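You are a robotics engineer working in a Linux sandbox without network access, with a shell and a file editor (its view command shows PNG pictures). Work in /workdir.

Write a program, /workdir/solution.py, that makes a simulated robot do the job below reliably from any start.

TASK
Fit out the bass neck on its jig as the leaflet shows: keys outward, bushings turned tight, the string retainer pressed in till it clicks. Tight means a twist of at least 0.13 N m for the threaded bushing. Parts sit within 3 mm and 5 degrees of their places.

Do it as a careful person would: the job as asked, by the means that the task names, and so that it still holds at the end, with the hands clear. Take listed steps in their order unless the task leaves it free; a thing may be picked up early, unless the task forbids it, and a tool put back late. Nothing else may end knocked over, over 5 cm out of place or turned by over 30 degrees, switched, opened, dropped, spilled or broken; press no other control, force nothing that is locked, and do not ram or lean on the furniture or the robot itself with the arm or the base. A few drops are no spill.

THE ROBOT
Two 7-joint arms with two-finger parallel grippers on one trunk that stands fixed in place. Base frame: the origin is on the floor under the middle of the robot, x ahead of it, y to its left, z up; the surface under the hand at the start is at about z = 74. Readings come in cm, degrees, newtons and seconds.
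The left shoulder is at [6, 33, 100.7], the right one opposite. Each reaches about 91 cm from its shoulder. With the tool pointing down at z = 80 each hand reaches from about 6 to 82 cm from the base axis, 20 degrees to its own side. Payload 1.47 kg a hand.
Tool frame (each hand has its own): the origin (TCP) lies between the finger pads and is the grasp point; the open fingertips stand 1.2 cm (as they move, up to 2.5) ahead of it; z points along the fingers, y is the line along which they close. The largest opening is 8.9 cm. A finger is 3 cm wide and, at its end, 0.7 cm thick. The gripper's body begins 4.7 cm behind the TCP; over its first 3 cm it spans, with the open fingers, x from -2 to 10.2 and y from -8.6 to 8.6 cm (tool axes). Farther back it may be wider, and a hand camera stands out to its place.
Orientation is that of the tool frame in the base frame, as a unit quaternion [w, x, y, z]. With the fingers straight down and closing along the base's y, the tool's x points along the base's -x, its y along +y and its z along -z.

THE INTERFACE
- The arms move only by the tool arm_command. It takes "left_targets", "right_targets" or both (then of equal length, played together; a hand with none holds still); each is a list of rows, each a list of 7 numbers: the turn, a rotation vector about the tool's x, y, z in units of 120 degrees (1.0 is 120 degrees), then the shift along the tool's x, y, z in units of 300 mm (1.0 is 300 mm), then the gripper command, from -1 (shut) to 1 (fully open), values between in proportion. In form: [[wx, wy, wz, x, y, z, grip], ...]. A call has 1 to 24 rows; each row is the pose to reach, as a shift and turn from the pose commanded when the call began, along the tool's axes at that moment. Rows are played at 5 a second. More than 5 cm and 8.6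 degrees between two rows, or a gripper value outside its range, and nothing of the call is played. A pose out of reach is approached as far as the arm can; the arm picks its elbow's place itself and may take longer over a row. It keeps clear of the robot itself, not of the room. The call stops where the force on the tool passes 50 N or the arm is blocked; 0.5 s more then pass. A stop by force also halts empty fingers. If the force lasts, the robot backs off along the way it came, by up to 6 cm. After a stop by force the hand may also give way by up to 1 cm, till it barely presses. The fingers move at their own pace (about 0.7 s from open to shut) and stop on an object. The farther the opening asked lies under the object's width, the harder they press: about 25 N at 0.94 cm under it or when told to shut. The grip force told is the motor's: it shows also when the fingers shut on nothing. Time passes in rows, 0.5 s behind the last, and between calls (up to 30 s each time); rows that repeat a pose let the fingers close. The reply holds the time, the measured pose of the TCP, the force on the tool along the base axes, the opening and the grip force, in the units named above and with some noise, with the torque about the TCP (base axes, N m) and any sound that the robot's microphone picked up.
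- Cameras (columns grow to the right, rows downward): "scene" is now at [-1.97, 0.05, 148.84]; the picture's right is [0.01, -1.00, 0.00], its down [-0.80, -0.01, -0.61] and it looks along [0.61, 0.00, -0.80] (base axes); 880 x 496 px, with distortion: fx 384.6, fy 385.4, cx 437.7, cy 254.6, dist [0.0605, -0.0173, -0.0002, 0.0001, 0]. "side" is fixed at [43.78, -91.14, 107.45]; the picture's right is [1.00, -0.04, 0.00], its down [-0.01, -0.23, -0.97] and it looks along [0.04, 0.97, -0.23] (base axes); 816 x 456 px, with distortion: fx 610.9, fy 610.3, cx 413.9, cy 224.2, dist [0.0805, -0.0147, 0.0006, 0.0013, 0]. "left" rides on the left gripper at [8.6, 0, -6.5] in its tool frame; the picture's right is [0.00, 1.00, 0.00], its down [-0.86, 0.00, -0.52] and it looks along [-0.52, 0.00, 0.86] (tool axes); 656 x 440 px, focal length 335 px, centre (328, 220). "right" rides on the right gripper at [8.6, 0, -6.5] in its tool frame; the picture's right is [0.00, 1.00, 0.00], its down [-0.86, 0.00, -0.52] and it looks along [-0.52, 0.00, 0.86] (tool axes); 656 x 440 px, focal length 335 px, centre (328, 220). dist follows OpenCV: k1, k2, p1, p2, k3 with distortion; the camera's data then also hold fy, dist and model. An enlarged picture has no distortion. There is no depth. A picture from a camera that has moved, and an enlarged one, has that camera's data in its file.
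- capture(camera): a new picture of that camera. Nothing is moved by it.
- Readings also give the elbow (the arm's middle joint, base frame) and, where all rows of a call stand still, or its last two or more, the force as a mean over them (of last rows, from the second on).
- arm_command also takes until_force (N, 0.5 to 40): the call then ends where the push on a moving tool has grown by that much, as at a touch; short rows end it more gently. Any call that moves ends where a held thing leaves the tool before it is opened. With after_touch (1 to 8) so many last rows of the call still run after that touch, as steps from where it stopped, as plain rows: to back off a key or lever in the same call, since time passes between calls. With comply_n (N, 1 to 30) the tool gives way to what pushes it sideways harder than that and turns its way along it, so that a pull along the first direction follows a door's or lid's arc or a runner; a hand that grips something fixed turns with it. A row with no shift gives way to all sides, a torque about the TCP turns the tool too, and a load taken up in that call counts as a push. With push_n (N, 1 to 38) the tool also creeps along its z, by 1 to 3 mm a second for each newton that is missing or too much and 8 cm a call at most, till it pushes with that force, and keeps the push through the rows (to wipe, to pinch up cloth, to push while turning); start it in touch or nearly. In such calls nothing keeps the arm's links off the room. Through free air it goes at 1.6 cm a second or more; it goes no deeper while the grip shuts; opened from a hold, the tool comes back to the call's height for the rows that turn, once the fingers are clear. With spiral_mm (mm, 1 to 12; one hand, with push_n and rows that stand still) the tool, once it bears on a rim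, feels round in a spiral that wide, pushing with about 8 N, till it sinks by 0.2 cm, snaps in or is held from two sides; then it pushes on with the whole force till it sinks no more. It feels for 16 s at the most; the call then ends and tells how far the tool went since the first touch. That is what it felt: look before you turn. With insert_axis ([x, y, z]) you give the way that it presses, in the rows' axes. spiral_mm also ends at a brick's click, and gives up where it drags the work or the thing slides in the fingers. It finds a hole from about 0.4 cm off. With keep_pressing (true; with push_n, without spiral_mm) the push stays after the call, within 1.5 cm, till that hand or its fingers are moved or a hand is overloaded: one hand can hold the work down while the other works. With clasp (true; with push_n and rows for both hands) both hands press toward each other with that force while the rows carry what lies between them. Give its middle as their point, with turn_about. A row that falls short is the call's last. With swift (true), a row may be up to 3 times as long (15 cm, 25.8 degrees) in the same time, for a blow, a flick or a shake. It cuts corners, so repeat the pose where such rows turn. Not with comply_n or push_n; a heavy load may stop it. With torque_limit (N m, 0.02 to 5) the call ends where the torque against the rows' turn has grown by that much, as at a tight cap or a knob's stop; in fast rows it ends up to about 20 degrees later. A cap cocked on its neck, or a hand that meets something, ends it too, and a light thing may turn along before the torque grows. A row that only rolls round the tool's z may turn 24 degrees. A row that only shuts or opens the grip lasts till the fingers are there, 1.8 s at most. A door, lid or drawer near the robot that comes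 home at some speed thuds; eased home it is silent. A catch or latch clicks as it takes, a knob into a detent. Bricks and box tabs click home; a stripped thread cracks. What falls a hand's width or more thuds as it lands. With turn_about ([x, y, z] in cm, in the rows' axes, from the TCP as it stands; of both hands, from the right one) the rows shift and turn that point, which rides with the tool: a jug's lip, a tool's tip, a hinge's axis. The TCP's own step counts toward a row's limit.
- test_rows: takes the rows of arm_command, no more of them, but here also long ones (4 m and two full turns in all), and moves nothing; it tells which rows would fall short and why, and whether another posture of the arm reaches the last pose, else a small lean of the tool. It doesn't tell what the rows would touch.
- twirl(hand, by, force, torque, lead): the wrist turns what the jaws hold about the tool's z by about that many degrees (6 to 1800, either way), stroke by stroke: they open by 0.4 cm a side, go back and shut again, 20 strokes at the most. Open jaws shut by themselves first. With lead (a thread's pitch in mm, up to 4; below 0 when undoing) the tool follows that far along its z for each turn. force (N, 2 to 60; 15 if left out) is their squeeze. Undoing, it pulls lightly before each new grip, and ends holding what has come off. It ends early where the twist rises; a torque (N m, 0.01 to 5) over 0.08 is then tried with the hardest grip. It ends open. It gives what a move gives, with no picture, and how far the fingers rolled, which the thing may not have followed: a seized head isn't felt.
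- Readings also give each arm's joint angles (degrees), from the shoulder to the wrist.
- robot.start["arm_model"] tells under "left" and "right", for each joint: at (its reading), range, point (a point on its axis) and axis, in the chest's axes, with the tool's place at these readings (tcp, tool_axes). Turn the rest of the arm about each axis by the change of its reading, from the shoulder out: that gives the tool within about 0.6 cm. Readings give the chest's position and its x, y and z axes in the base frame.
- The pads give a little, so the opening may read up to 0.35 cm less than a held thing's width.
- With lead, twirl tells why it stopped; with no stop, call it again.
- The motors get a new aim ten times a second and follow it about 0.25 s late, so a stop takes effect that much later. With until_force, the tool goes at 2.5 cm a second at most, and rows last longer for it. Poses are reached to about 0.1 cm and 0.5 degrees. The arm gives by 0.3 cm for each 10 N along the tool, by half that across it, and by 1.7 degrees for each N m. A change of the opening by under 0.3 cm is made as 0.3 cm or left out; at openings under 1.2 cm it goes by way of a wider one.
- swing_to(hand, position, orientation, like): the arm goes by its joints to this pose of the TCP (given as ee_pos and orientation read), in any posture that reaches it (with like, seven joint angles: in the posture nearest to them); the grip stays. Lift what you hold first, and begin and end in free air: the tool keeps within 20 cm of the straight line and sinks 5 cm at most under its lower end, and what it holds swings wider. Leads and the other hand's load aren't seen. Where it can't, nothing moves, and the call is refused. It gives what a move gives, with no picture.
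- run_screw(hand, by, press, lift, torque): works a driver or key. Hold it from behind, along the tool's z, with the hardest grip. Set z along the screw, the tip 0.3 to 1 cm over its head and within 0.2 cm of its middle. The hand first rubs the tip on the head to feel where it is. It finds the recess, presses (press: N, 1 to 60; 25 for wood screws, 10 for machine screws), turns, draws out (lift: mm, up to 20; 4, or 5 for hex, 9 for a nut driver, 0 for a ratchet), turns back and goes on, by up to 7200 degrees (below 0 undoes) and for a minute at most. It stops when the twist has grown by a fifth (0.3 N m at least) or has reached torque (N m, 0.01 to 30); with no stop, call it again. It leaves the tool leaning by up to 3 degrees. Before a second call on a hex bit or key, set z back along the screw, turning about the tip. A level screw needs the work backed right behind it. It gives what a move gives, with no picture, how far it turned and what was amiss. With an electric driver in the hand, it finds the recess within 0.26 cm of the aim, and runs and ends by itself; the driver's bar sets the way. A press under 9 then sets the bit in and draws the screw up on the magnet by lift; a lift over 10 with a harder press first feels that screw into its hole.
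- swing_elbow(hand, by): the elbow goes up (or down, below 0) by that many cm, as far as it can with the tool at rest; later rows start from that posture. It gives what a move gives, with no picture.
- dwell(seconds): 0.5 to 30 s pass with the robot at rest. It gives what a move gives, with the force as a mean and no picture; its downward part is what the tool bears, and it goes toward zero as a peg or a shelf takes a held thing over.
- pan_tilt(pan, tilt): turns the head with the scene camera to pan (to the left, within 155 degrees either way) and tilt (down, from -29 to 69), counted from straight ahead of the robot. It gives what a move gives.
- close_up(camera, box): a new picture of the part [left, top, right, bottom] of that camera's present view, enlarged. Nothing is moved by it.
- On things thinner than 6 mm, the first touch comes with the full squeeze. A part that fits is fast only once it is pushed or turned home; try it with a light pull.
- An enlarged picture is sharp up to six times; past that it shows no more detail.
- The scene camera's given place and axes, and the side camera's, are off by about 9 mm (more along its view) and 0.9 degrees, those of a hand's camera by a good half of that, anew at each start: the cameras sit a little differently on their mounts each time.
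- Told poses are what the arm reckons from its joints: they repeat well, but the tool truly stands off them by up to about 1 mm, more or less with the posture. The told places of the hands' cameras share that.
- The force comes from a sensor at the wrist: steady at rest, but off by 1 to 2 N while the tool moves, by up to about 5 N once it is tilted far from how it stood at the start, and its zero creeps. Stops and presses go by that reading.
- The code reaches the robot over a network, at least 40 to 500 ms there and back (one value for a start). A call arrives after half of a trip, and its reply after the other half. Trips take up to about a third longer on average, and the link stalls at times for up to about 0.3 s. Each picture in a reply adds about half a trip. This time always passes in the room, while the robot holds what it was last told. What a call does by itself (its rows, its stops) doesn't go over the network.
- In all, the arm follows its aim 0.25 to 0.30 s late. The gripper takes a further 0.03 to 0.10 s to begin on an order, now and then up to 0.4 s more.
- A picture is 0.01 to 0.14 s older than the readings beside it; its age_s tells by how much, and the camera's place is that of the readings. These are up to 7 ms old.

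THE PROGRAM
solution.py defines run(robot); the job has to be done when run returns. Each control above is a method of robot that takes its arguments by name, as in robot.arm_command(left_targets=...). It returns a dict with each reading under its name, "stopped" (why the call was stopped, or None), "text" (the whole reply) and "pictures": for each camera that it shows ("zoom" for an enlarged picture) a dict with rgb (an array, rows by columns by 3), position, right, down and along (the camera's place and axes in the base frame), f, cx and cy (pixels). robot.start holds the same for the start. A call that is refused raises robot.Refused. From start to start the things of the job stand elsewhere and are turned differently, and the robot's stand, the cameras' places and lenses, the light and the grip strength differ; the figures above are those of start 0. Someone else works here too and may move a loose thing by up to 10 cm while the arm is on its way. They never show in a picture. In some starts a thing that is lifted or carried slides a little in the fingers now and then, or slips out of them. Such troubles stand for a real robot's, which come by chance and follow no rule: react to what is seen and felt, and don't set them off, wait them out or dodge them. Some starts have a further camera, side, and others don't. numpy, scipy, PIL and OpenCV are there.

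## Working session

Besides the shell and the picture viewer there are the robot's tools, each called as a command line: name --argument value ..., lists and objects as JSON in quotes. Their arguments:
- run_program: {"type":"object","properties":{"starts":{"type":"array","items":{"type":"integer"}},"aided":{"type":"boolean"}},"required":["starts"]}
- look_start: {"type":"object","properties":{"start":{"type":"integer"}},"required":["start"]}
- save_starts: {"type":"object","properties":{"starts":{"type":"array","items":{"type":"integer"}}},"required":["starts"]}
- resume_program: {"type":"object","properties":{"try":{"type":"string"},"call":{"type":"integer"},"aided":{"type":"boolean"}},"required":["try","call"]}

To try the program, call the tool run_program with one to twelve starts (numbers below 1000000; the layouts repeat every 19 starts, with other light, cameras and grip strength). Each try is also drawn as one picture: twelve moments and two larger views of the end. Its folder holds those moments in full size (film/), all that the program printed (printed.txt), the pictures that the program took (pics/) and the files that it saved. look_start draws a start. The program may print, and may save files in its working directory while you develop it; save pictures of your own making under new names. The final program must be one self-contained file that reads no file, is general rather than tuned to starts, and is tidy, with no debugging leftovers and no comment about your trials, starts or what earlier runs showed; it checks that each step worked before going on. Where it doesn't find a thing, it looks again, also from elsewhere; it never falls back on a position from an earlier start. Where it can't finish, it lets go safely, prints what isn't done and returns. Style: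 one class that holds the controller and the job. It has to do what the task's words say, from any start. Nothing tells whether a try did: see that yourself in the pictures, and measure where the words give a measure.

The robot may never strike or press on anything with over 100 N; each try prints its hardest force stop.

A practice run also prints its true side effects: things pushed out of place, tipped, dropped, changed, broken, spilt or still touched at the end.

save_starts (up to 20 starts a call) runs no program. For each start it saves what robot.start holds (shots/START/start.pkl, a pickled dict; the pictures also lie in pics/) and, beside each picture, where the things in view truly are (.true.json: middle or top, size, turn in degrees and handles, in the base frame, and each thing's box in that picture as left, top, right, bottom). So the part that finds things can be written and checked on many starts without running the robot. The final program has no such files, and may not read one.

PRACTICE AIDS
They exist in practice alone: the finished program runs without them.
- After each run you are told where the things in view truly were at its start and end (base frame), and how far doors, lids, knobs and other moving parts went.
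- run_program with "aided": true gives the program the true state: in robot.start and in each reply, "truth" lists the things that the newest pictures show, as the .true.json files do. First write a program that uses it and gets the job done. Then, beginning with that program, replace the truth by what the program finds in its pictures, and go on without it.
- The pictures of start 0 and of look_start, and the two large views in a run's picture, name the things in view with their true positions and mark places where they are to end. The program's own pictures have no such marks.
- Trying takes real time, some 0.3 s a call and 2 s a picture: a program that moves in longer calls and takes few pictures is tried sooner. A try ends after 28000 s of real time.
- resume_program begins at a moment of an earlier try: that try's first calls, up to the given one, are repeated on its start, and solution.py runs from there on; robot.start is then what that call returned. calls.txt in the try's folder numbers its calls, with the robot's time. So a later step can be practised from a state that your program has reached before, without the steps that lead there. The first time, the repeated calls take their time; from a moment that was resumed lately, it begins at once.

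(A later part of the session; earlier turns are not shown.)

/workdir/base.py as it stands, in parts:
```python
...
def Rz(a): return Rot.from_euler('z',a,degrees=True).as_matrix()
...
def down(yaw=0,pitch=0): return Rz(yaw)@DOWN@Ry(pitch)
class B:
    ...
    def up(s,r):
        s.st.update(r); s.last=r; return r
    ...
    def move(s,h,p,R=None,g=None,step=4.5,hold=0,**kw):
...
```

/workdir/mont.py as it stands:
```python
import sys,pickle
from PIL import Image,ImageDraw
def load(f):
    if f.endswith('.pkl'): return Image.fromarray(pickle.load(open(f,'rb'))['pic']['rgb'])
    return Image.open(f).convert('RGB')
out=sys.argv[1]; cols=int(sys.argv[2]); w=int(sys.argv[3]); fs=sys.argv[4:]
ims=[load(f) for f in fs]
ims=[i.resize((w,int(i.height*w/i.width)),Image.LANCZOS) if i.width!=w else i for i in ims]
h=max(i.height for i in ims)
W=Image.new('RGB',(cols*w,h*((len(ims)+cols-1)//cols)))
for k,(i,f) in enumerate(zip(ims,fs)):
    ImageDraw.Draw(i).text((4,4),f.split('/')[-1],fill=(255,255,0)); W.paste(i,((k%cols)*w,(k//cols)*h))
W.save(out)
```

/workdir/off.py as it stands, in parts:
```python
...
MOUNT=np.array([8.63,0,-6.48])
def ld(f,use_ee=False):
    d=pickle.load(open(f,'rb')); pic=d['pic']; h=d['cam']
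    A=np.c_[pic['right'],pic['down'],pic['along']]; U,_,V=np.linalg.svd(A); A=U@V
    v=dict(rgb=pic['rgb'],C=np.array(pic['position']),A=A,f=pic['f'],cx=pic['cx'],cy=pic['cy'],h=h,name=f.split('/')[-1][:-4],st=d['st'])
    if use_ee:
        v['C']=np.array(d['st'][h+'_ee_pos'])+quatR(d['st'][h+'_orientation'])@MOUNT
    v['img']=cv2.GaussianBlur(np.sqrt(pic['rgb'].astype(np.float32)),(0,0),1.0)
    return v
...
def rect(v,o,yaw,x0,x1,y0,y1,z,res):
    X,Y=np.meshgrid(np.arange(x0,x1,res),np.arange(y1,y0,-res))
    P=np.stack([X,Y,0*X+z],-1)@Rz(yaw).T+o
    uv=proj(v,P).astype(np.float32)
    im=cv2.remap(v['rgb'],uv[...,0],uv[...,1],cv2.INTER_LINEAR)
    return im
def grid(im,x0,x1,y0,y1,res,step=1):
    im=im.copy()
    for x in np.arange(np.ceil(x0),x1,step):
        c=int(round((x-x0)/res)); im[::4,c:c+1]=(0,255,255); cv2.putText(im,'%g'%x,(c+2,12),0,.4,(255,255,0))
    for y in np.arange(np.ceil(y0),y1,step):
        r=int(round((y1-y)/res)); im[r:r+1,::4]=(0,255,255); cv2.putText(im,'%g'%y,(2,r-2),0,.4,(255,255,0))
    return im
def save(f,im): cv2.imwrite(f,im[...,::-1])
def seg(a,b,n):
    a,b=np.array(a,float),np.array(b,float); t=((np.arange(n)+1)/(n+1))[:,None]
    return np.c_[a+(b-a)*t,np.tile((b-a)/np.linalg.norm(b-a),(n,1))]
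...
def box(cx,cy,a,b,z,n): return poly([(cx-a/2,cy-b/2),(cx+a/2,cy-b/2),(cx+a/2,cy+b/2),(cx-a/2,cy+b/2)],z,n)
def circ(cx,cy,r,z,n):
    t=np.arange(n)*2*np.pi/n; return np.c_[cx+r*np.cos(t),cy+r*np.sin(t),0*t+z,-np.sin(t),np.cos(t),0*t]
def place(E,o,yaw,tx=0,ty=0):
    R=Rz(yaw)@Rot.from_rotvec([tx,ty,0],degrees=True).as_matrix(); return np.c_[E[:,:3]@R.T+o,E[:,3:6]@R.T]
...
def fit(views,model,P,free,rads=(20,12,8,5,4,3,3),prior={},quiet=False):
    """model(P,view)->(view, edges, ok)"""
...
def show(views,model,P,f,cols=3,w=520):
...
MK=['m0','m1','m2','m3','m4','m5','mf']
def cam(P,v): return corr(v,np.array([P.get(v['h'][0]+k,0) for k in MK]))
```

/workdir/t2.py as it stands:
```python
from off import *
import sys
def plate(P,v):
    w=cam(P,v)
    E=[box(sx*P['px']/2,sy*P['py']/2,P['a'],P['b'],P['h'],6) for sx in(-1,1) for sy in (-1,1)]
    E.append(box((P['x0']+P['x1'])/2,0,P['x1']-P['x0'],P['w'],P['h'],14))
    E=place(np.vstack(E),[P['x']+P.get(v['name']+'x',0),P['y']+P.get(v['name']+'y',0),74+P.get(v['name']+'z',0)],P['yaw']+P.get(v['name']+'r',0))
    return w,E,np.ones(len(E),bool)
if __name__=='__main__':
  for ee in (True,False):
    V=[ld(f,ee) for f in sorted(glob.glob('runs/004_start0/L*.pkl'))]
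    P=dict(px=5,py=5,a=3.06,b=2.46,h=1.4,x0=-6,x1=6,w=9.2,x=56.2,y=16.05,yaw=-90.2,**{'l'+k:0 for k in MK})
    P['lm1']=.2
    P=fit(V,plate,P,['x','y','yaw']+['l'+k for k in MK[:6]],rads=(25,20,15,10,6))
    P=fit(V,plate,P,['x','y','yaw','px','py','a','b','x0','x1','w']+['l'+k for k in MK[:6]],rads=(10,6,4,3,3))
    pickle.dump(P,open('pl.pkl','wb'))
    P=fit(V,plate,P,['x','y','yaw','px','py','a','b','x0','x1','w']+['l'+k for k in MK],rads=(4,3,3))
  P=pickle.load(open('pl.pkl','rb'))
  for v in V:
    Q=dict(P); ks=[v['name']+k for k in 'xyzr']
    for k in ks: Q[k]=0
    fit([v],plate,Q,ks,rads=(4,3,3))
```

View /workdir/pics/m1.png

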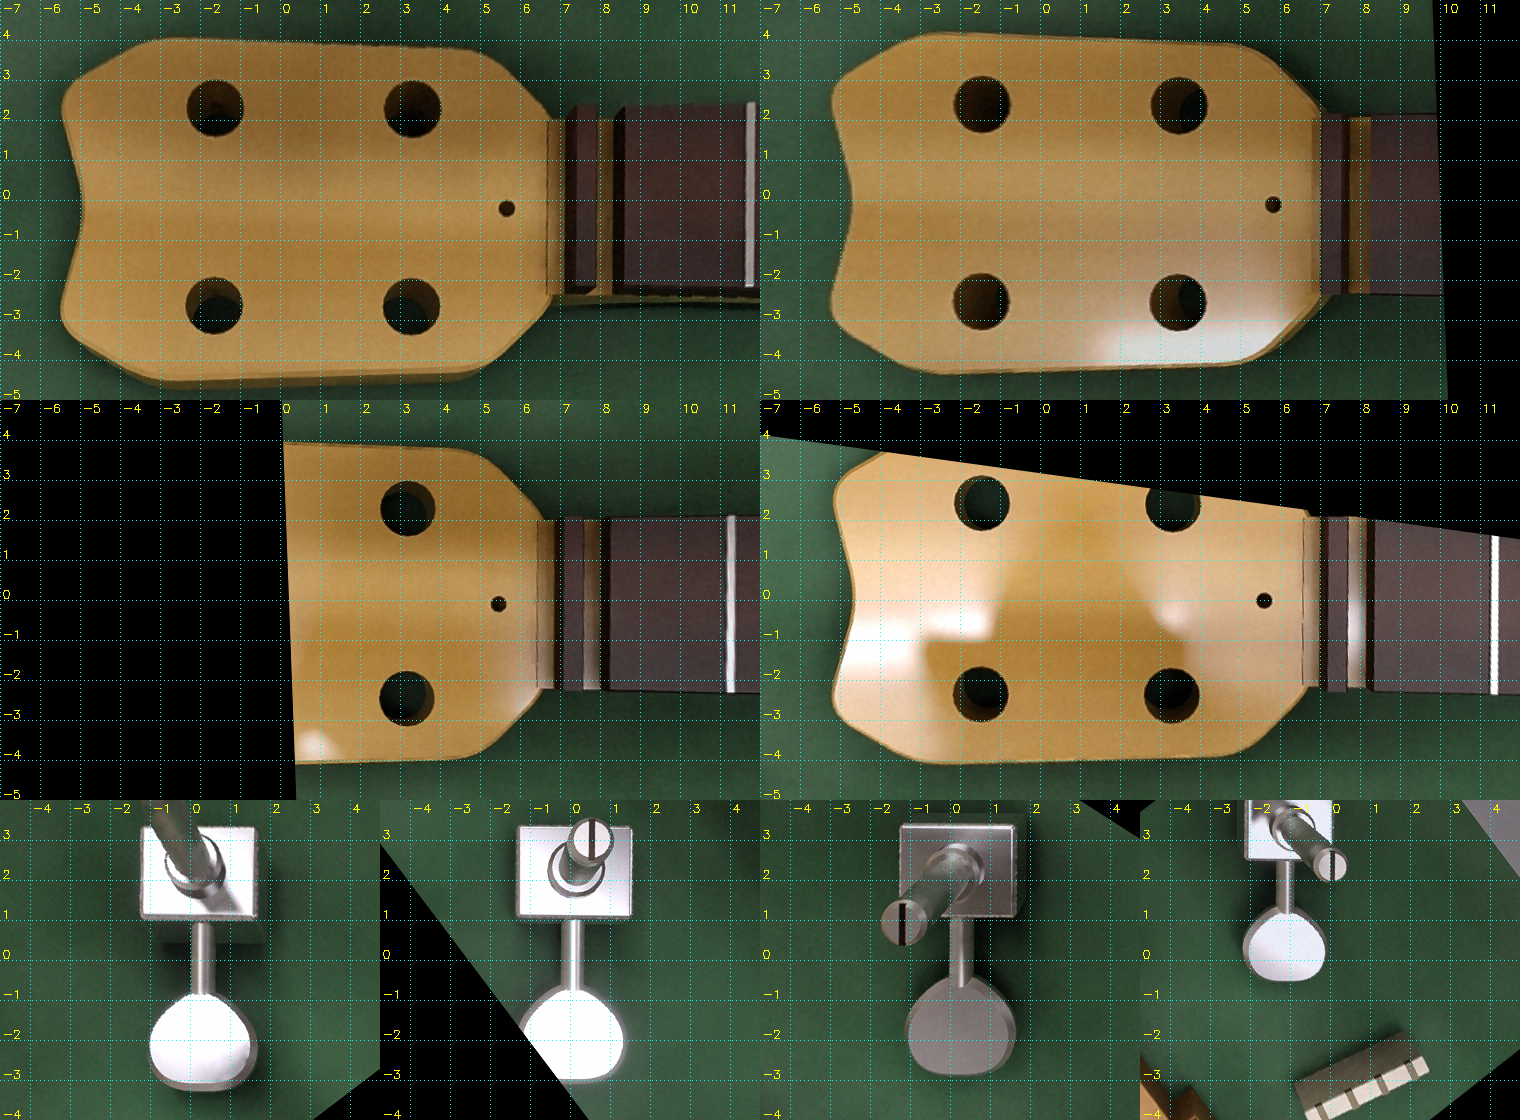

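```bash
cd /workdir; cat > t4.py <<'EOF'
from off import *
P0=pickle.load(open('pl.pkl','rb')); M={k:v for k,v in P0.items() if k.startswith('lm')}
L=lambda g: [ld(f) for f in sorted(glob.glob(f'runs/004_start0/{g}.pkl'))]
def neck(P,v):
    E=[circ(sx*P['px']/2,sy*P['py']/2,P['r'],P['h'],24) for sx in(-1,1) for sy in (-1,1)]
    E.append(circ(P['sx'],0,P['sr'],P['h'],12))
    for k in 'abc': E.append(seg((P[k],-2,P['h2' if k!='c' else 'h3']),(P[k],2,P['h2' if k!='c' else 'h3']),12))
    E.append(seg((P['c'],P['w'],P['h3']),(P['c']+3,P['w']+P['dw'],P['h3']),8));E.append(seg((P['c'],-P['w'],P['h3']),(P['c']+3,-P['w']-P['dw'],P['h3']),8))
    E=place(np.vstack(E),[P['x'],P['y'],74],P['yaw'],P['tx'],P['ty'])
    return cam(P,v),E,np.ones(len(E),bool)
V=L('N*')
P=dict(M,px=5,py=5,r=.7,h=1.3,sx=4.85,sr=.2,a=6.2,b=6.75,c=7.4,h2=1.9,h3=1.9,w=2.2,dw=.05,x=69.7,y=7.1,yaw=-92.3,tx=0,ty=0)
P=fit(V,neck,P,['x','y','yaw','h'],rads=(10,8,6))
P=fit(V,neck,P,['x','y','yaw','h','px','py','r','sx','sr','a','b','c','h2','h3','w','dw','tx','ty'],rads=(6,5,4,3,3))
show(V,neck,P,'pics/m1.png')
def mh(P,v):
    E=[box(0,0,P['a'],P['b'],P['h'],8),circ(0,0,P['r'],P['H'],24),circ(0,0,P['cr'],P['ch'],16)]
    E=place(np.vstack(E),[P['x'],P['y'],74],P['yaw'])
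    return cam(P,v),E,np.ones(len(E),bool)
V=L('M0[0-4]')
o=np.array([44.7,5.8,0])+Rz(143)@[.1,2.2,0]
P=dict(M,a=2.9,b=2.3,h=1.2,r=.4,H=4.8,cr=.65,ch=1.5,x=o[0],y=o[1],yaw=143)
P=fit(V,mh,P,['x','y','yaw','h','H'],rads=(10,8,6))
P=fit(V,mh,P,['x','y','yaw','h','H','a','b','r','cr','ch'],rads=(6,5,4,3,3))
print(Rz(143).T@[P['x']-44.7,P['y']-5.8,0])
show(V,mh,P,'pics/m2.png')
def nut(P,v):
    E=[box(0,0,P['a'],P['b'],P['h'],10)]
    E=place(np.vstack(E),[P['x'],P['y'],74],P['yaw'])
    return cam(P,v),E,np.ones(len(E),bool)
V=L('K*')
P=dict(M,a=.6,b=4.4,h=1.2,x=46.7,y=12.8,yaw=-101)
P=fit(V,nut,P,['x','y','yaw','h'],rads=(10,8,6))
P=fit(V,nut,P,['x','y','yaw','h','a','b'],rads=(6,5,4,3,3))
show(V,nut,P,'pics/m3.png')
EOF
python3 t4.py; python3 -c "
from PIL import Image
import numpy as np
Image.fromarray(np.vstack([np.array(Image.open(f'pics/m{i}.png')) for i in (1,2)])).save('pics/m4.png')"
```

```text
med [0.539 0.568 0.337 0.901 0.911 1.081] n [160, 96, 153, 142, 160, 112]
x=69.706 y=7.146 yaw=-92.303 h=1.187
med [0.11  0.103 0.178 1.035 0.161 1.12 ] n [160, 96, 153, 142, 160, 112]
x=69.710 y=7.164 yaw=-92.334 h=1.168 px=4.994 py=5.001 r=0.717 sx=4.898 sr=0.190 a=6.319 b=6.840 c=7.520 h2=1.897 h3=1.866 w=2.157 dw=0.062 tx=0.067 ty=-0.087
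med [1.179 1.203 1.919 1.082 0.846] n [69, 69, 71, 69, 69]
x=43.268 y=4.071 yaw=142.375 h=1.083 H=4.500
med [1.072 0.671 0.607 0.794 0.708] n [64, 67, 66, 67, 65]
x=43.263 y=4.055 yaw=142.277 h=1.110 H=4.498 a=2.911 b=2.242 r=0.417 cr=0.658 ch=1.519
[0.097 2.259 0.   ]
med [1.33  0.139 1.525 0.343 0.198 0.367] n [40, 40, 21, 40, 40, 40]
x=46.517 y=12.842 yaw=-101.393 h=0.914
med [1.39  0.271 1.159 0.147 0.235 0.259] n [40, 40, 21, 40, 40, 40]
x=46.517 y=12.842 yaw=-101.324 h=0.916 a=0.597 b=4.389
```

View /workdir/pics/m4.png

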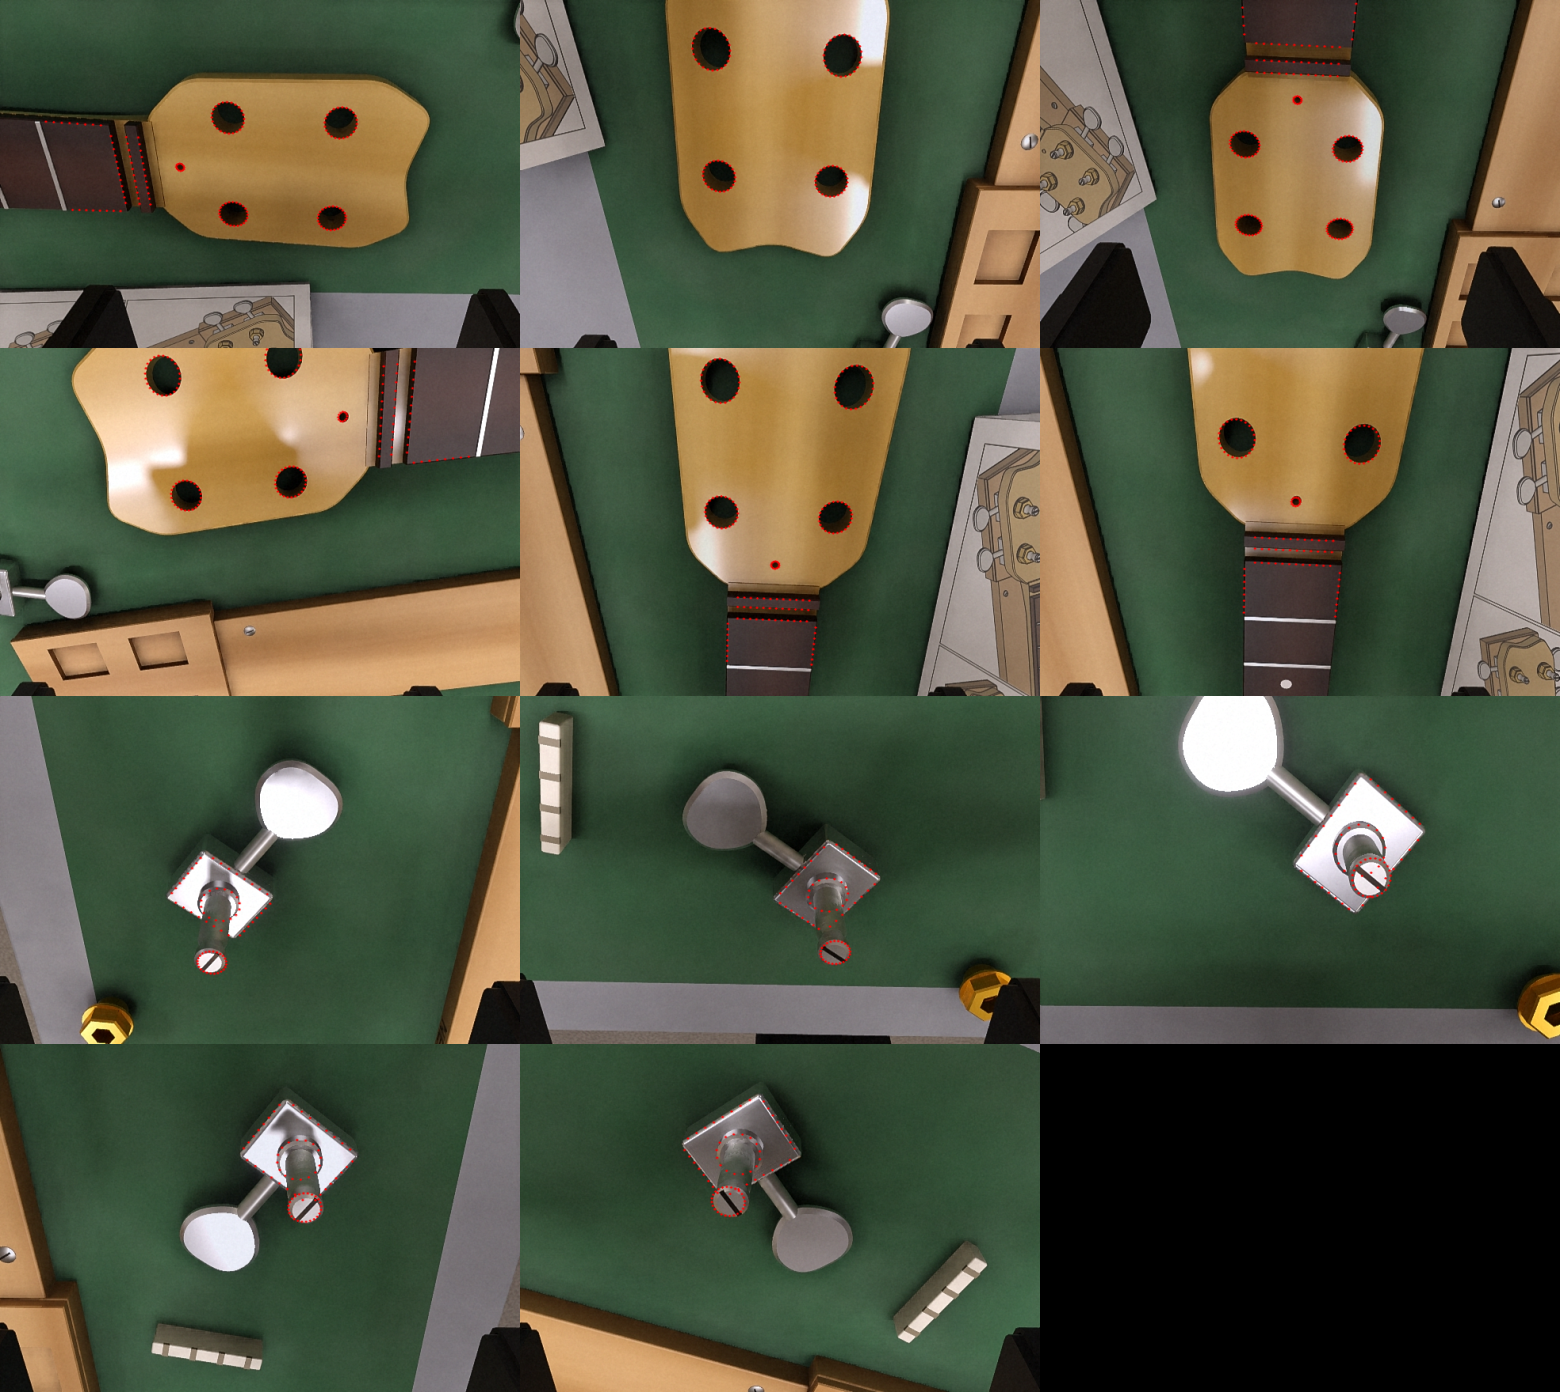

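```bash
cd /workdir; sed -i 's/h=1.4,x0/h=1.7,x0/' t2.py; python3 t2.py | sed -n '4p;10p'; cat > t5.py <<'EOF'
from off import *
for f in sorted(glob.glob('runs/004_start0/[LNMHFB]*.pkl')):
    a=ld(f); b=ld(f,True); h=a['h']
    print(a['name'],np.array(a['st'][h+'_ee_pos']),b['C']-a['C'],a['st'][h+'_joint angles'])
EOF
python3 t5.py | awk 'NR%2==1' | cut -c1-130
```

```text
x=56.293 y=16.024 yaw=-90.028 px=5.008 py=5.007 a=3.079 b=2.481 x0=-5.988 x1=5.983 w=9.185 lm0=0.313 lm1=0.362 lm2=0.089 lm3=0.201 lm4=-0.673 lm5=-0.392
x=56.158 y=16.006 yaw=-89.969 px=5.003 py=5.001 a=3.076 b=2.478 x0=-5.980 x1=5.978 w=9.176 lm0=0.295 lm1=0.420 lm2=0.043 lm3=0.245 lm4=-0.621 lm5=-0.431
B00 [ 69.02 -24.73  88.58] [0.027 0.056 0.021] [174.5, -37.9, -162.3, 78.8, -10.9, 64.9, 175.7]
B02 [ 48.6  -16.65  82.  ] [0.043 0.034 0.013] [133.2, -29.8, -110.1, 128.3, -38.8, 47.8, 48.7]
F00 [ 69.   -29.93  86.97] [ 0.056  0.06  -0.01 ] [139.1, -85.0, -78.9, 76.6, -87.6, 101.9, -53.7]
F02 [ 69.   -10.    87.08] [0.053 0.051 0.022] [165.6, -82.4, -82.5, 61.1, -86.9, 100.0, -42.5]
F04 [ 69.02 -24.96  87.03] [0.049 0.012 0.006] [144.5, -83.6, -80.6, 74.9, -86.1, 100.7, 129.9]
F06 [ 69.94 -24.86  88.82] [0.055 0.03  0.016] [175.5, -39.8, -163.0, 75.0, -11.3, 66.8, 175.6]
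H01 [56.98 -7.93 90.03] [ 0.001  0.056 -0.012] [151.5, -50.0, -104.3, 95.8, -50.5, 75.5, -123.1]
H03 [ 57.49 -25.    86.92] [ 0.012  0.018 -0.028] [127.0, -91.2, -73.5, 106.9, -86.1, 106.0, -175.4]
H05 [ 57.03 -25.08  87.03] [0.066 0.011 0.002] [125.5, -87.9, -75.5, 108.1, -83.3, 103.0, -35.5]
L01 [57.   14.01 86.96] [0.136 0.004 0.075] [43.1, 22.0, -25.2, 107.3, 11.6, 53.3, -107.6]
L03 [56.99 14.01 87.03] [0.13  0.018 0.1  ] [60.0, 26.9, -44.9, 106.8, 22.9, 55.6, 4.7]
L05 [56.99 13.98 86.98] [0.122 0.032 0.089] [75.3, 40.1, -66.4, 105.0, 41.2, 63.4, 113.4]
L07 [50.   13.97 84.01] [0.097 0.037 0.067] [71.3, 18.2, -49.5, 124.1, 19.5, 45.4, 9.5]
L09 [56.95 19.93 84.  ] [0.137 0.03  0.08 ] [48.2, 24.0, -36.6, 113.0, 18.8, 49.0, -89.0]
L11 [63.99 13.92 84.01] [0.146 0.013 0.094] [32.7, 36.0, -18.4, 89.9, 13.0, 56.3, -169.7]
M01 [44.7   5.9  83.98] [ 0.11  -0.001  0.07 ] [82.2, 16.3, -48.4, 125.7, 17.2, 44.7, 22.9]
M03 [44.73  5.79 84.03] [0.142 0.02  0.08 ] [75.7, 14.5, -41.5, 125.9, 13.8, 43.9, -64.9]
M05 [51.96  8.02 83.97] [0.135 0.016 0.087] [57.1, 22.1, -30.7, 114.1, 15.1, 47.7, -142.0]
N01 [68.97 11.99 85.99] [ 0.121 -0.001  0.112] [38.6, 49.4, -33.0, 68.7, 26.4, 69.0, -84.4]
N03 [64.06  8.08 87.98] [0.171 0.067 0.068] [55.4, 46.5, -48.2, 78.7, 35.1, 70.5, -5.5]
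N05 [68.99 -1.2  86.  ] [ 0.127 -0.069  0.122] [36.2, 75.4, -49.7, 20.3, 47.5, 91.0, 110.8]
```

```bash
cd /workdir; cat > t6.py <<'EOF'
from off import *
from t2 import plate
def neck(P,v):
    E=[circ(sx*2.5,sy*2.5,.71,P['h'],24) for sx in(-1,1) for sy in (-1,1)]
    E.append(circ(4.9,0,.19,P['h'],12))
    n=v['name']
    E=place(np.vstack(E),[P['x']+P.get(n+'x',0),P['y']+P.get(n+'y',0),74+P.get(n+'z',0)],P['yaw']+P.get(n+'r',0))
    return cam(P,v),E,np.ones(len(E),bool)
for k in (-1,0,1,2):
    def L(g):
        out=[]
        for f in sorted(glob.glob(f'runs/004_start0/{g}.pkl')):
            a=ld(f); a['C']=a['C']+k*(ld(f,True)['C']-a['C']); out.append(a)
        return out
    P=pickle.load(open('pl.pkl','rb')); P['x']+=k*.13
    print('k',k)
    P=fit(L('L*'),plate,P,['x','y','yaw']+['l'+k for k in MK[:6]],rads=(10,6,4,3,3))
    M={k:v for k,v in P.items() if k.startswith('lm')}
    V=L('N*'); P=dict(M,h=1.47,x=69.7+.13*k,y=7.15,yaw=-92.3)
    P=fit(V,neck,P,['x','y','yaw','h'],rads=(10,8,6,4,3))
    for v in V:
        ks=[v['name']+k for k in 'xyzr']; Q=fit([v],neck,{**P,**{k:0 for k in ks}},ks,rads=(4,3,3),quiet=True); print(np.array([Q[k] for k in ks]))
EOF
python3 t6.py
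```

```text
k -1
med [0.136 0.422 0.179 0.258 1.22  0.348 0.251 0.227 0.167 0.114 0.073 0.236] n [150, 150, 152, 152, 141, 135, 95, 105, 151, 136, 104, 77]
x=56.027 y=15.986 yaw=-89.948 lm0=0.275 lm1=0.500 lm2=-0.012 lm3=0.345 lm4=-0.581 lm5=-0.435
med [0.331 0.713 0.227 1.857 0.31  1.954] n [108, 96, 108, 87, 108, 41]
x=69.567 y=7.163 yaw=-92.314 h=1.459
[-0.008  0.003 -0.021  0.   ]
[ 0.035  0.013 -0.018 -0.029]
[-0.01   0.037 -0.045  0.006]
[-0.047 -0.096  0.036 -0.083]
[ 0.008 -0.003  0.039  0.002]
[ 0.029  0.111 -0.011  0.047]
k 0
med [0.101 0.234 0.129 0.185 0.478 0.079 0.135 0.257 0.152 0.185 0.112 0.123] n [150, 150, 152, 152, 142, 135, 94, 105, 151, 136, 104, 77]
x=56.158 y=16.006 yaw=-89.969 lm0=0.294 lm1=0.420 lm2=0.043 lm3=0.245 lm4=-0.620 lm5=-0.431
med [0.116 0.233 0.116 0.829 0.241 1.105] n [108, 96, 108, 98, 108, 60]
x=69.708 y=7.167 yaw=-92.333 h=1.468
[-0.01   0.002  0.02   0.002]
[ 0.007 -0.002  0.006 -0.033]
[-0.004  0.016 -0.022  0.005]
[-0.012 -0.041  0.012 -0.085]
[-0.001  0.009  0.023  0.001]
[0.025 0.047 0.019 0.047]
k 1
med [0.166 0.122 0.151 0.115 0.211 0.338 0.149 0.68  0.179 0.191 0.157 0.213] n [150, 150, 152, 152, 142, 135, 94, 105, 151, 136, 104, 77]
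x=56.293 y=16.023 yaw=-90.024 lm0=0.312 lm1=0.356 lm2=0.102 lm3=0.194 lm4=-0.671 lm5=-0.396
med [0.294 0.43  0.08  0.446 0.53  0.782] n [108, 96, 108, 98, 108, 60]
x=69.855 y=7.170 yaw=-92.376 h=1.473
[-0.017 -0.001  0.061 -0.006]
[-0.026 -0.017  0.036 -0.043]
[ 0.001 -0.001 -0.005 -0.003]
[ 0.018  0.014 -0.005 -0.095]
[-0.017  0.021  0.012 -0.008]
[ 0.015 -0.017  0.055  0.039]
k 2
med [0.218 0.253 0.289 0.272 1.029 0.79  0.219 0.762 0.223 0.204 0.242 0.413] n [150, 150, 152, 152, 138, 135, 95, 105, 151, 136, 104, 77]
x=56.429 y=16.040 yaw=-90.047 lm0=0.334 lm1=0.297 lm2=0.162 lm3=0.158 lm4=-0.721 lm5=-0.393
med [0.755 1.042 0.208 1.802 0.72  1.721] n [108, 96, 108, 96, 108, 46]
x=69.995 y=7.180 yaw=-92.385 h=1.466
[-0.016 -0.009  0.112 -0.015]
[-0.052 -0.037  0.077 -0.06 ]
[ 0.009 -0.022  0.021 -0.015]
[ 0.054  0.064 -0.01  -0.111]
[-0.027  0.026  0.012 -0.023]
[ 0.011 -0.088  0.104  0.025]
```

```bash
cd /workdir
cat > kin.py <<'EOF'
def fk(m,q):
    R=np.eye(3); t=np.zeros(3); pts=[]; axs=[]
    for a,p,d in zip(np.array(m['axis']),np.array(m['point']),np.radians(np.array(q)-m['at'])):
        pts.append(R@p+t); axs.append(R@a)
        Q=Rot.from_rotvec(a/np.linalg.norm(a)*d).as_matrix(); t=t+R@(p-Q@p); R=R@Q
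    return R@m['tcp']+t+[0,0,100.7],R@np.array(m['tool_axes']).T,np.array(pts)+[0,0,100.7],np.array(axs)
def ik(m,p,R,q):
    q=np.array(q,float)
    for i in range(100):
        t,A,pts,axs=fk(m,q)
        e=np.r_[p-t,20*Rot.from_matrix(R@A.T).as_rotvec()]
        J=np.r_[np.cross(axs,t-pts).T,20*axs.T]; J[:,2]=0
        dq=np.degrees(J.T@np.linalg.solve(J@J.T+.5*np.eye(6),e)); q+=dq*min(1,20/(abs(dq).max()+1e-9))
        if np.linalg.norm(e)<.01: break
    q[6]=(q[6]+180)%360-180
    return q,np.linalg.norm(e)
EOF
cat > e.py <<'EOF'
def run(robot):
    b=B(robot); M=robot.start['arm_model']
    for h,p in (('left',[45,25,100]),('right',[45,-25,100])):
        q,e=ik(M[h],np.array(p),down(0),[10,0,0,110,0,70,-160]); print(q,e)
        r=b.up(robot.swing_to(hand=h,position=p,orientation=[0,0,1,0],like=[float(x) for x in q])); print(r[h+'_joint angles'],r[h+'_ee_pos'],r['time'],r['stopped'])
    h='left'
    def cmd(rows,**kw):
        r=b.up(robot.arm_command(left_targets=[[float(x) for x in q] for q in rows],**kw)); print(r['time'],r[h+'_ee_pos'],r[h+'_orientation'],r[h+'_joint angles'],r[h+'_contact_force'],r['stopped']); return r
    cmd([[0,0,-k*22.5/120,0,0,0,1] for k in range(1,9)])
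    b.move(h,[50,22,90],down(180))
    print('still')
    for i in range(4): cmd([[0,0,0,0,0,0,1]]*2)
    for i in range(3):
        r=robot.dwell(seconds=1); print(r['left_ee_pos'],r['left_orientation'],robot.capture(camera='left')['pictures']['left']['position'])
    print('x .02')
    for i in range(8): cmd([[0,0,0,.02/30,0,0,1]])
    print('y .05')
    for i in range(6): cmd([[0,0,0,0,.05/30,0,1]])
    print('z 0.3')
    for i in range(6): cmd([[0,0,0,0,0,.3/30,1]])
    print('z updown 3')
    for i in range(6): cmd([[0,0,0,0,0,(-1)**i*3*k/6/30,1] for k in range(1,7)])
    print('z updown 1 force')
    for i in range(6): cmd([[0,0,0,0,0,(-1)**i*k/6/30,1] for k in range(1,7)],until_force=3)
    print(robot.test_rows(left_targets=[[0,0,0,1.2,0,0,1],[0,0,0,.5,0,0,1]]))
    r=robot.swing_elbow(hand='left',by=-5); print(r['left_joint angles'],r['left_elbow'])
    r=robot.swing_elbow(hand='left',by=20); print(r['left_joint angles'],r['left_elbow'],r['text'][-300:])
EOF
cat base.py kin.py e.py > solution.py
```

```text
(no output)
```

run_program --starts '[0]' --aided true

```text
start 0: the program ran to its end; ended at 61 s after 49 calls; force stops 0; side effects: none; picture: runs/005_start0/film.png
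truly, at the start (base frame, cm): machine head middle [61.9, 34.4, 76.4], turned -137.0 degrees; machine head middle [63.5, 19.8, 76.4], turned -17.0 degrees; machine head middle [44.7, 5.8, 76.4], turned 143.0 degrees; machine head middle [39.4, 27.0, 76.4], turned -82.0 degrees; bass neck middle [69.1, -11.1, 75.0], turned -92.0 degrees; bone nut middle [46.7, 12.8, 74.6], turned -101.0 degrees; threaded bushing middle [37.8, -20.2, 74.8], turned 78.0 degrees; threaded bushing middle [48.6, -16.7, 74.8], turned -25.0 degrees; threaded bushing middle [47.4, -6.8, 74.8], turned 141.0 degrees; threaded bushing middle [38.5, -2.5, 74.8], turned -157.0 degrees; string retainer middle [50.7, -32.2, 74.8], turned -6.0 degrees; bushing board middle [43.3, -22.5, 74.9], turned -90.0 degrees; power lead middle [47.5, -46.2, 74.2]; power plug middle [58.7, -44.1, 74.5], turned 90.0 degrees; burnt valve middle [45.8, 54.0, 79.2], turned -90.0 degrees
truly, at the end (base frame, cm): machine head middle [61.9, 34.4, 76.4], turned -137.0 degrees; machine head middle [63.5, 19.8, 76.4], turned -17.0 degrees; machine head middle [44.7, 5.8, 76.4], turned 143.0 degrees; machine head middle [39.4, 27.0, 76.4], turned -82.0 degrees; bass neck middle [69.1, -11.1, 75.0], turned -92.0 degrees; bone nut middle [46.7, 12.8, 74.6], turned -101.0 degrees; threaded bushing middle [37.8, -20.2, 74.8], turned 78.0 degrees; threaded bushing middle [48.6, -16.7, 74.8], turned -25.0 degrees; threaded bushing middle [47.4, -6.8, 74.8], turned 141.0 degrees; threaded bushing middle [38.5, -2.5, 74.8], turned -157.0 degrees; string retainer middle [50.7, -32.2, 74.8], turned -6.0 degrees; bushing board middle [43.3, -22.5, 74.9], turned -90.0 degrees; scrap tray middle [60.3, 50.5, 75.5], turned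 -90.0 degrees; power lead middle [47.5, -46.2, 74.2]; burnt valve middle [45.8, 54.0, 79.2], turned -90.0 degrees; power plug middle [58.7, -44.1, 74.5], turned 90.0 degrees
ne head', 'centre': [63.5, 19.8, 76.4], 'size': [3.0, 6.6, 4.8], 'yaw': -17.0, 'tilt': 0, 'foot_top_z': [74.0, 78.8]}, {'name': 'machine head', 'centre': [44.7, 5.8, 76.4], 'size': [3.0, 6.6, 4.8], 'yaw': 143.0, 'tilt': 0, 'foot_top_z': [74.0, 78.8]}, {'name': 'machine head', 'centre': [39.4, 27.0, 76.4], 'size': [3.0, 6.6, 4.8], 'yaw': -82.0, 'tilt': 0, 'foot_top_z': [74.0, 78.8]}, {'name': 'bass neck', 'centre': [69.1, -11.1, 75.0], 'size': [49.5, 8.8, 2.1], 'yaw': -92.0, 'tilt': 0, 'foot_top_z': [74.0, 76.1]}, {'name': 'bone nut', 'centre': [46.7, 12.8, 74.6], 'size': [0.6, 4.4, 1.2], 'yaw': -101.0, 'tilt': 0, 'foot_top_z': [74.0, 75.2]}, {'name': 'threaded bushing', 'centre': [37.8, -20.2, 74.8], 'size': [1.9, 2.0, 1.6], 'yaw': 78.0, 'tilt': 0, 'foot_top_z': [74.0, 75.6]}, {'name': 'threaded bushing', 'centre': [48.6, -16.7, 74.8], 'size': [1.9, 2.0, 1.6], 'yaw': -25.0, 'tilt': 0, 'foot_top_z': [74.0, 75.6]}, {'name': 'threaded bushing', 'centre': [47.4, -6.8, 74.8], 'size': [1.9, 2.0, 1.6], 'yaw': 141.0, 'tilt': 0, 'foot_top_z': [74.0, 75.6]}, {'name': 'threaded bushing', 'centre': [38.5, -2.5, 74.8], 'size': [1.9, 2.0, 1.6], 'yaw': -157.0, 'tilt': 0, 'foot_top_z': [74.0, 75.6]}, {'name': 'string retainer', 'centre': [50.7, -32.2, 74.8], 'size': [1.6, 1.6, 2.0], 'yaw': -6.0, 'tilt': 90, 'foot_top_z': [74.0, 75.6]}, {'name': 'bushing board', 'centre': [43.3, -22.5, 74.9], 'size': [21.0, 4.0, 1.8], 'yaw': -90.0, 'tilt': 0, 'foot_top_z': [74.0, 75.8]}, {'name': 'scrap tray', 'centre': [60.3, 50.5, 75.5], 'size': [15.0, 11.0, 3.0], 'yaw': -90.0, 'tilt': 0, 'foot_top_z': [74.0, 77.0]}, {'name': 'power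 lead', 'centre': [47.5, -46.2, 74.2], 'corners': [[39.6, -44.9, 74.2], [39.9, -47.8, 74.2], [56.6, -48.3, 74.5], [56.6, -44.1, 74.5]], 'top_z': 74.5}, {'name': 'burnt valve', 'centre': [45.8, 54.0, 79.2], 'size': [3.2, 3.2, 9.1], 'yaw': -90.0, 'tilt': 0, 'foot_top_z': [74.7, 83.8]}, {'name': 'power plug', 'centre': [58.7, -44.1, 74.5], 'size': [1.1, 1.1, 4.5], 'yaw': 90.0, 'tilt': 90, 'foot_top_z': [74.0, 75.1]}], 'pictures': {}}
[-65.7, 34.4, 87.2, 125.0, -40.6, 60.1, 44.0] [17.69, 46.09, 124.7]
[-49.6, 8.5, 65.1, 127.5, -10.2, 49.4, 21.9] [13.81, 34.89, 129.38] que: [-0.02, -0.08, -0.01]
right_width: 8.87
right_gripper_force: 0.1
right_joint angles: [12.8, -14.9, -1.1, 127.0, -0.4, 67.9, -168.3]
right_elbow: [3.6, -33.61, 130.41]
chest position: [0.01, 0.02, 100.68]
chest axes: [[1.0, 0.0, 0.0], [0.0, 1.0, 0.0], [0.0, 0.0, 1.0]]
head pan, tilt: [0.4, 52.7]
```

```bash
cd /workdir; cut -c1-700 runs/$(ls runs | tail -1)/printed.txt | head -32
```

```text
[ 1.15968551e+01 -1.48559316e+01  0.00000000e+00  1.26933202e+02
 -8.85186555e-03  6.79177052e+01 -1.68404768e+02] 2.9333815202914526e-05
[12.3, -14.7, -0.7, 126.8, -0.1, 68.0, -168.2] [45.03, 24.99, 99.97] 1.4 None
[ 1.15974298e+01 -1.48661311e+01  0.00000000e+00  1.26931317e+02
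 -3.59532436e-03  6.79296865e+01 -1.68410246e+02] 2.9488522450283424e-05
[12.7, -14.8, -1.0, 126.9, -0.4, 67.9, -168.3] [45.02, -25.03, 99.96] 3.6 None
5.9 [44.98, 24.96, 100.01] [0.001, 1.0, 0.002, -0.001] [-6.4, -15.6, 16.3, 126.9, 4.8, 68.2, 7.8] [0.0, -0.3, 0.0] None
move left [50. 22. 90.] -> [50.05, 21.98, 89.98] [0.0, 1.0, 0.0, -0.002] w 8.87 F [0.2, -0.3, 0.0] [-5.2, 2.0, 19.3, 126.4, -0.7, 51.9, 14.5] None [] 0.5s
still
8.2 [50.02, 22.01, 90.0] [0.001, 1.0, 0.0, 0.0] [-5.2, 1.8, 19.3, 126.7, -0.6, 51.7, 14.4] [-0.2, 0.3, 0.0] None
9.3 [50.02, 22.01, 89.99] [0.001, 1.0, 0.0, 0.0] [-5.2, 1.8, 19.3, 126.7, -0.6, 51.7, 14.4] [-0.1, 0.2, 0.0] None
10.4 [50.02, 22.01, 89.99] [0.001, 1.0, 0.0, 0.0] [-5.2, 1.8, 19.3, 126.7, -0.6, 51.7, 14.4] [0.0, 0.1, 0.2] None
11.5 [50.02, 22.01, 89.99] [0.001, 1.0, 0.0, 0.0] [-5.2, 1.8, 19.3, 126.7, -0.6, 51.7, 14.4] [-0.1, 0.2, 0.1] None
[50.02, 22.01, 89.99] [0.001, 1.0, 0.0, 0.0] [58.51 22.03 96.37]
[50.02, 22.01, 89.99] [0.001, 1.0, 0.0, 0.0] [58.51 22.03 96.37]
[50.02, 22.01, 90.0] [0.001, 1.0, 0.0, 0.0] [58.51 22.03 96.36]
x .02
18.0 [50.02, 22.01, 89.99] [0.001, 1.0, 0.0, 0.0] [-5.2, 1.8, 19.3, 126.7, -0.6, 51.7, 14.4] [-0.1, 0.3, 0.0] None
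18.9 [50.12, 22.04, 89.98] [0.001, 1.0, 0.0, -0.001] [-5.2, 2.0, 19.3, 126.5, -0.7, 51.7, 14.5] [-0.2, 0.0, -0.2] None
19.8 [50.12, 22.03, 89.98] [0.001, 1.0, 0.0, 0.0] [-5.2, 2.0, 19.3, 126.5, -0.7, 51.7, 14.5] [-0.1, 0.1, -0.1] None
20.6 [50.12, 22.03, 89.98] [0.001, 1.0, 0.0, 0.0] [-5.2, 2.0, 19.3, 126.5, -0.7, 51.7, 14.5] [-0.2, 0.1, -0.2] None
21.5 [50.12, 22.03, 89.98] [0.001, 1.0, 0.0, 0.0] [-5.2, 2.0, 19.3, 126.5, -0.7, 51.7, 14.5] [-0.1, 0.0, -0.2] None
22.4 [50.12, 22.03, 89.98] [0.001, 1.0, 0.0, 0.0] [-5.2, 2.0, 19.3, 126.5, -0.7, 51.7, 14.5] [-0.1, 0.1, -0.2] None
23.3 [50.24, 22.05, 89.97] [0.001, 1.0, 0.0, -0.001] [-5.2, 2.1, 19.3, 126.3, -0.8, 51.8, 14.5] [-0.2, 0.1, 0.1] None
24.2 [50.24, 22.04, 89.97] [0.001, 1.0, 0.0, 0.0] [-5.2, 2.1, 19.3, 126.3, -0.8, 51.7, 14.5] [-0.3, 0.3, 0.0] None
y .05
25.0 [50.24, 22.04, 89.97] [0.001, 1.0, 0.0, 0.0] [-5.2, 2.1, 19.3, 126.3, -0.8, 51.7, 14.5] [-0.2, 0.3, -0.3] None
25.9 [50.21, 21.93, 89.99] [0.001, 1.0, 0.0, 0.0] [-5.1, 2.2, 19.3, 126.2, -0.8, 51.7, 14.6] [-0.3, 0.2, -0.1] None
26.8 [50.21, 21.94, 89.98] [0.001, 1.0, 0.0, 0.0] [-5.2, 2.2, 19.3, 126.2, -0.8, 51.7, 14.6] [-0.4, 0.3, -0.2] None
27.7 [50.22, 21.81, 89.97] [0.001, 1.0, 0.0, 0.0] [-5.1, 2.2, 19.4, 126.2, -0.8, 51.8, 14.8] [0.0, 0.3, -0.1] None
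28.6 [50.22, 21.83, 89.96] [0.001, 1.0, 0.0, 0.0] [-5.1, 2.2, 19.4, 126.2, -0.8, 51.8, 14.8] [0.0, 0.2, 0.0] None
29.4 [50.22, 21.71, 89.98] [0.001, 1.0, 0.0, 0.0] [-5.0, 2.3, 19.4, 126.1, -0.9, 51.8, 14.9] [0.2, -0.1, 0.0] None
```

```bash
cd /workdir; cut -c1-420 runs/$(ls runs | tail -1)/printed.txt | sed -n '33,54p' | sed 's/\] \[[-0-9., ]*\] \[[-0-9., ]*\] None/]/'
```

```text
z 0.3
30.3 [50.21, 21.72, 89.65] [0.001, 1.0, 0.0, -0.001]
31.2 [50.23, 21.72, 89.42] [0.001, 1.0, 0.0, -0.001]
32.1 [50.17, 21.71, 89.06] [0.001, 1.0, 0.0, -0.001]
33.0 [50.17, 21.71, 88.76] [0.001, 1.0, 0.0, -0.001]
33.9 [50.16, 21.73, 88.47] [0.001, 1.0, 0.0, -0.001]
34.8 [50.22, 21.71, 88.19] [0.001, 1.0, 0.0, 0.0]
z updown 3
36.6 [50.18, 21.74, 85.18] [0.001, 1.0, 0.0, -0.001]
38.5 [50.15, 21.73, 88.16] [0.001, 1.0, 0.0, 0.0]
40.4 [50.16, 21.76, 85.21] [0.001, 1.0, 0.0, -0.001]
42.3 [50.15, 21.74, 88.2] [0.001, 1.0, 0.0, 0.0]
44.2 [50.19, 21.75, 85.18] [0.001, 1.0, 0.0, -0.001]
46.0 [50.2, 21.75, 88.16] [0.001, 1.0, 0.0, 0.0]
z updown 1 force
47.9 [50.19, 21.76, 87.15] [0.001, 1.0, 0.0, -0.001]
50.0 [50.18, 21.79, 88.17] [0.001, 1.0, 0.0, 0.0]
51.9 [50.2, 21.71, 87.17] [0.001, 1.0, 0.0, -0.001]
53.7 [50.14, 21.75, 88.22] [0.001, 1.0, 0.0, 0.0]
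55.6 [50.19, 21.75, 87.17] [0.001, 1.0, 0.0, -0.001]
57.5 [50.16, 21.76, 88.19] [0.001, 1.0, 0.0, 0.0]
{'stopped': None, 'text': 'left hand would fall short: row 1, 2 (row 1: the arm is stretched; short by 9.7 cm and 0.0 degrees; another posture of the arm reaches the last pose)', 'left hand would fall short': 'row 1, 2 (row 1: the arm is stretched; short by 9.7 cm and 0.0 degrees; another posture of the arm reaches the last pose)', 'truth': [{'name': 'machine head', 'centre': [61.9, 34.4, 76.4], 'size': [3.0, 6.6, 4.
```

```bash
cd /workdir
sed -i 's/def ld(f,use_ee=False)/def ld(f,use_ee=True)/' off.py; sed -i 's/for ee in (True,False)/for ee in (True,)/' t2.py; python3 t2.py >/dev/null
cat > t7.py <<'EOF'
from off import *
from t2 import plate
P=pickle.load(open('pl.pkl','rb'))
L=lambda g: [ld(f) for f in sorted(glob.glob(f'runs/004_start0/{g}.pkl'))]
P.update({'r'+k:0 for k in MK})
V=L('H00')
P=fit(V,plate,P,['r'+k for k in MK[:6]],rads=(15,10,6,4,3),prior={'r'+k:(0,.5) for k in MK})
pickle.dump(P,open('pr.pkl','wb'))
o=np.array([P['x'],P['y'],74.])
a=[grid(rect(cam(P,L(n)[0]),o,-90,35,48,-5,5,z,.025),35,48,-5,5,.025) for n,z in (('G02',1.2),('G05',1.2),('G05',3.3))]
o=np.array([69.855,7.17,74.])
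b=[grid(rect(cam(P,L(n)[0]),o,-92.35,6,45,-3.5,3.5,2.15,.025),6,45,-3.5,3.5,.025) for n in ('F00','F02','F04')]
o=np.array([48.6,-16.7,74.])
c=[grid(rect(cam(P,L(n)[0]),o,-25,-1.95,1.95,-1.5,1.5,1.6,.01),-1.95,1.95,-1.5,1.5,.01)[:,:390] for n in ('B01','B02','B03','B03')]
save('pics/m1.png',np.vstack([np.hstack(a)]+b+[np.hstack(c)]))
EOF
python3 t7.py
```

```text
med [0.171] n [144]
rm0=-0.222 rm1=0.544 rm2=0.051 rm3=0.190 rm4=-0.207 rm5=0.773
```

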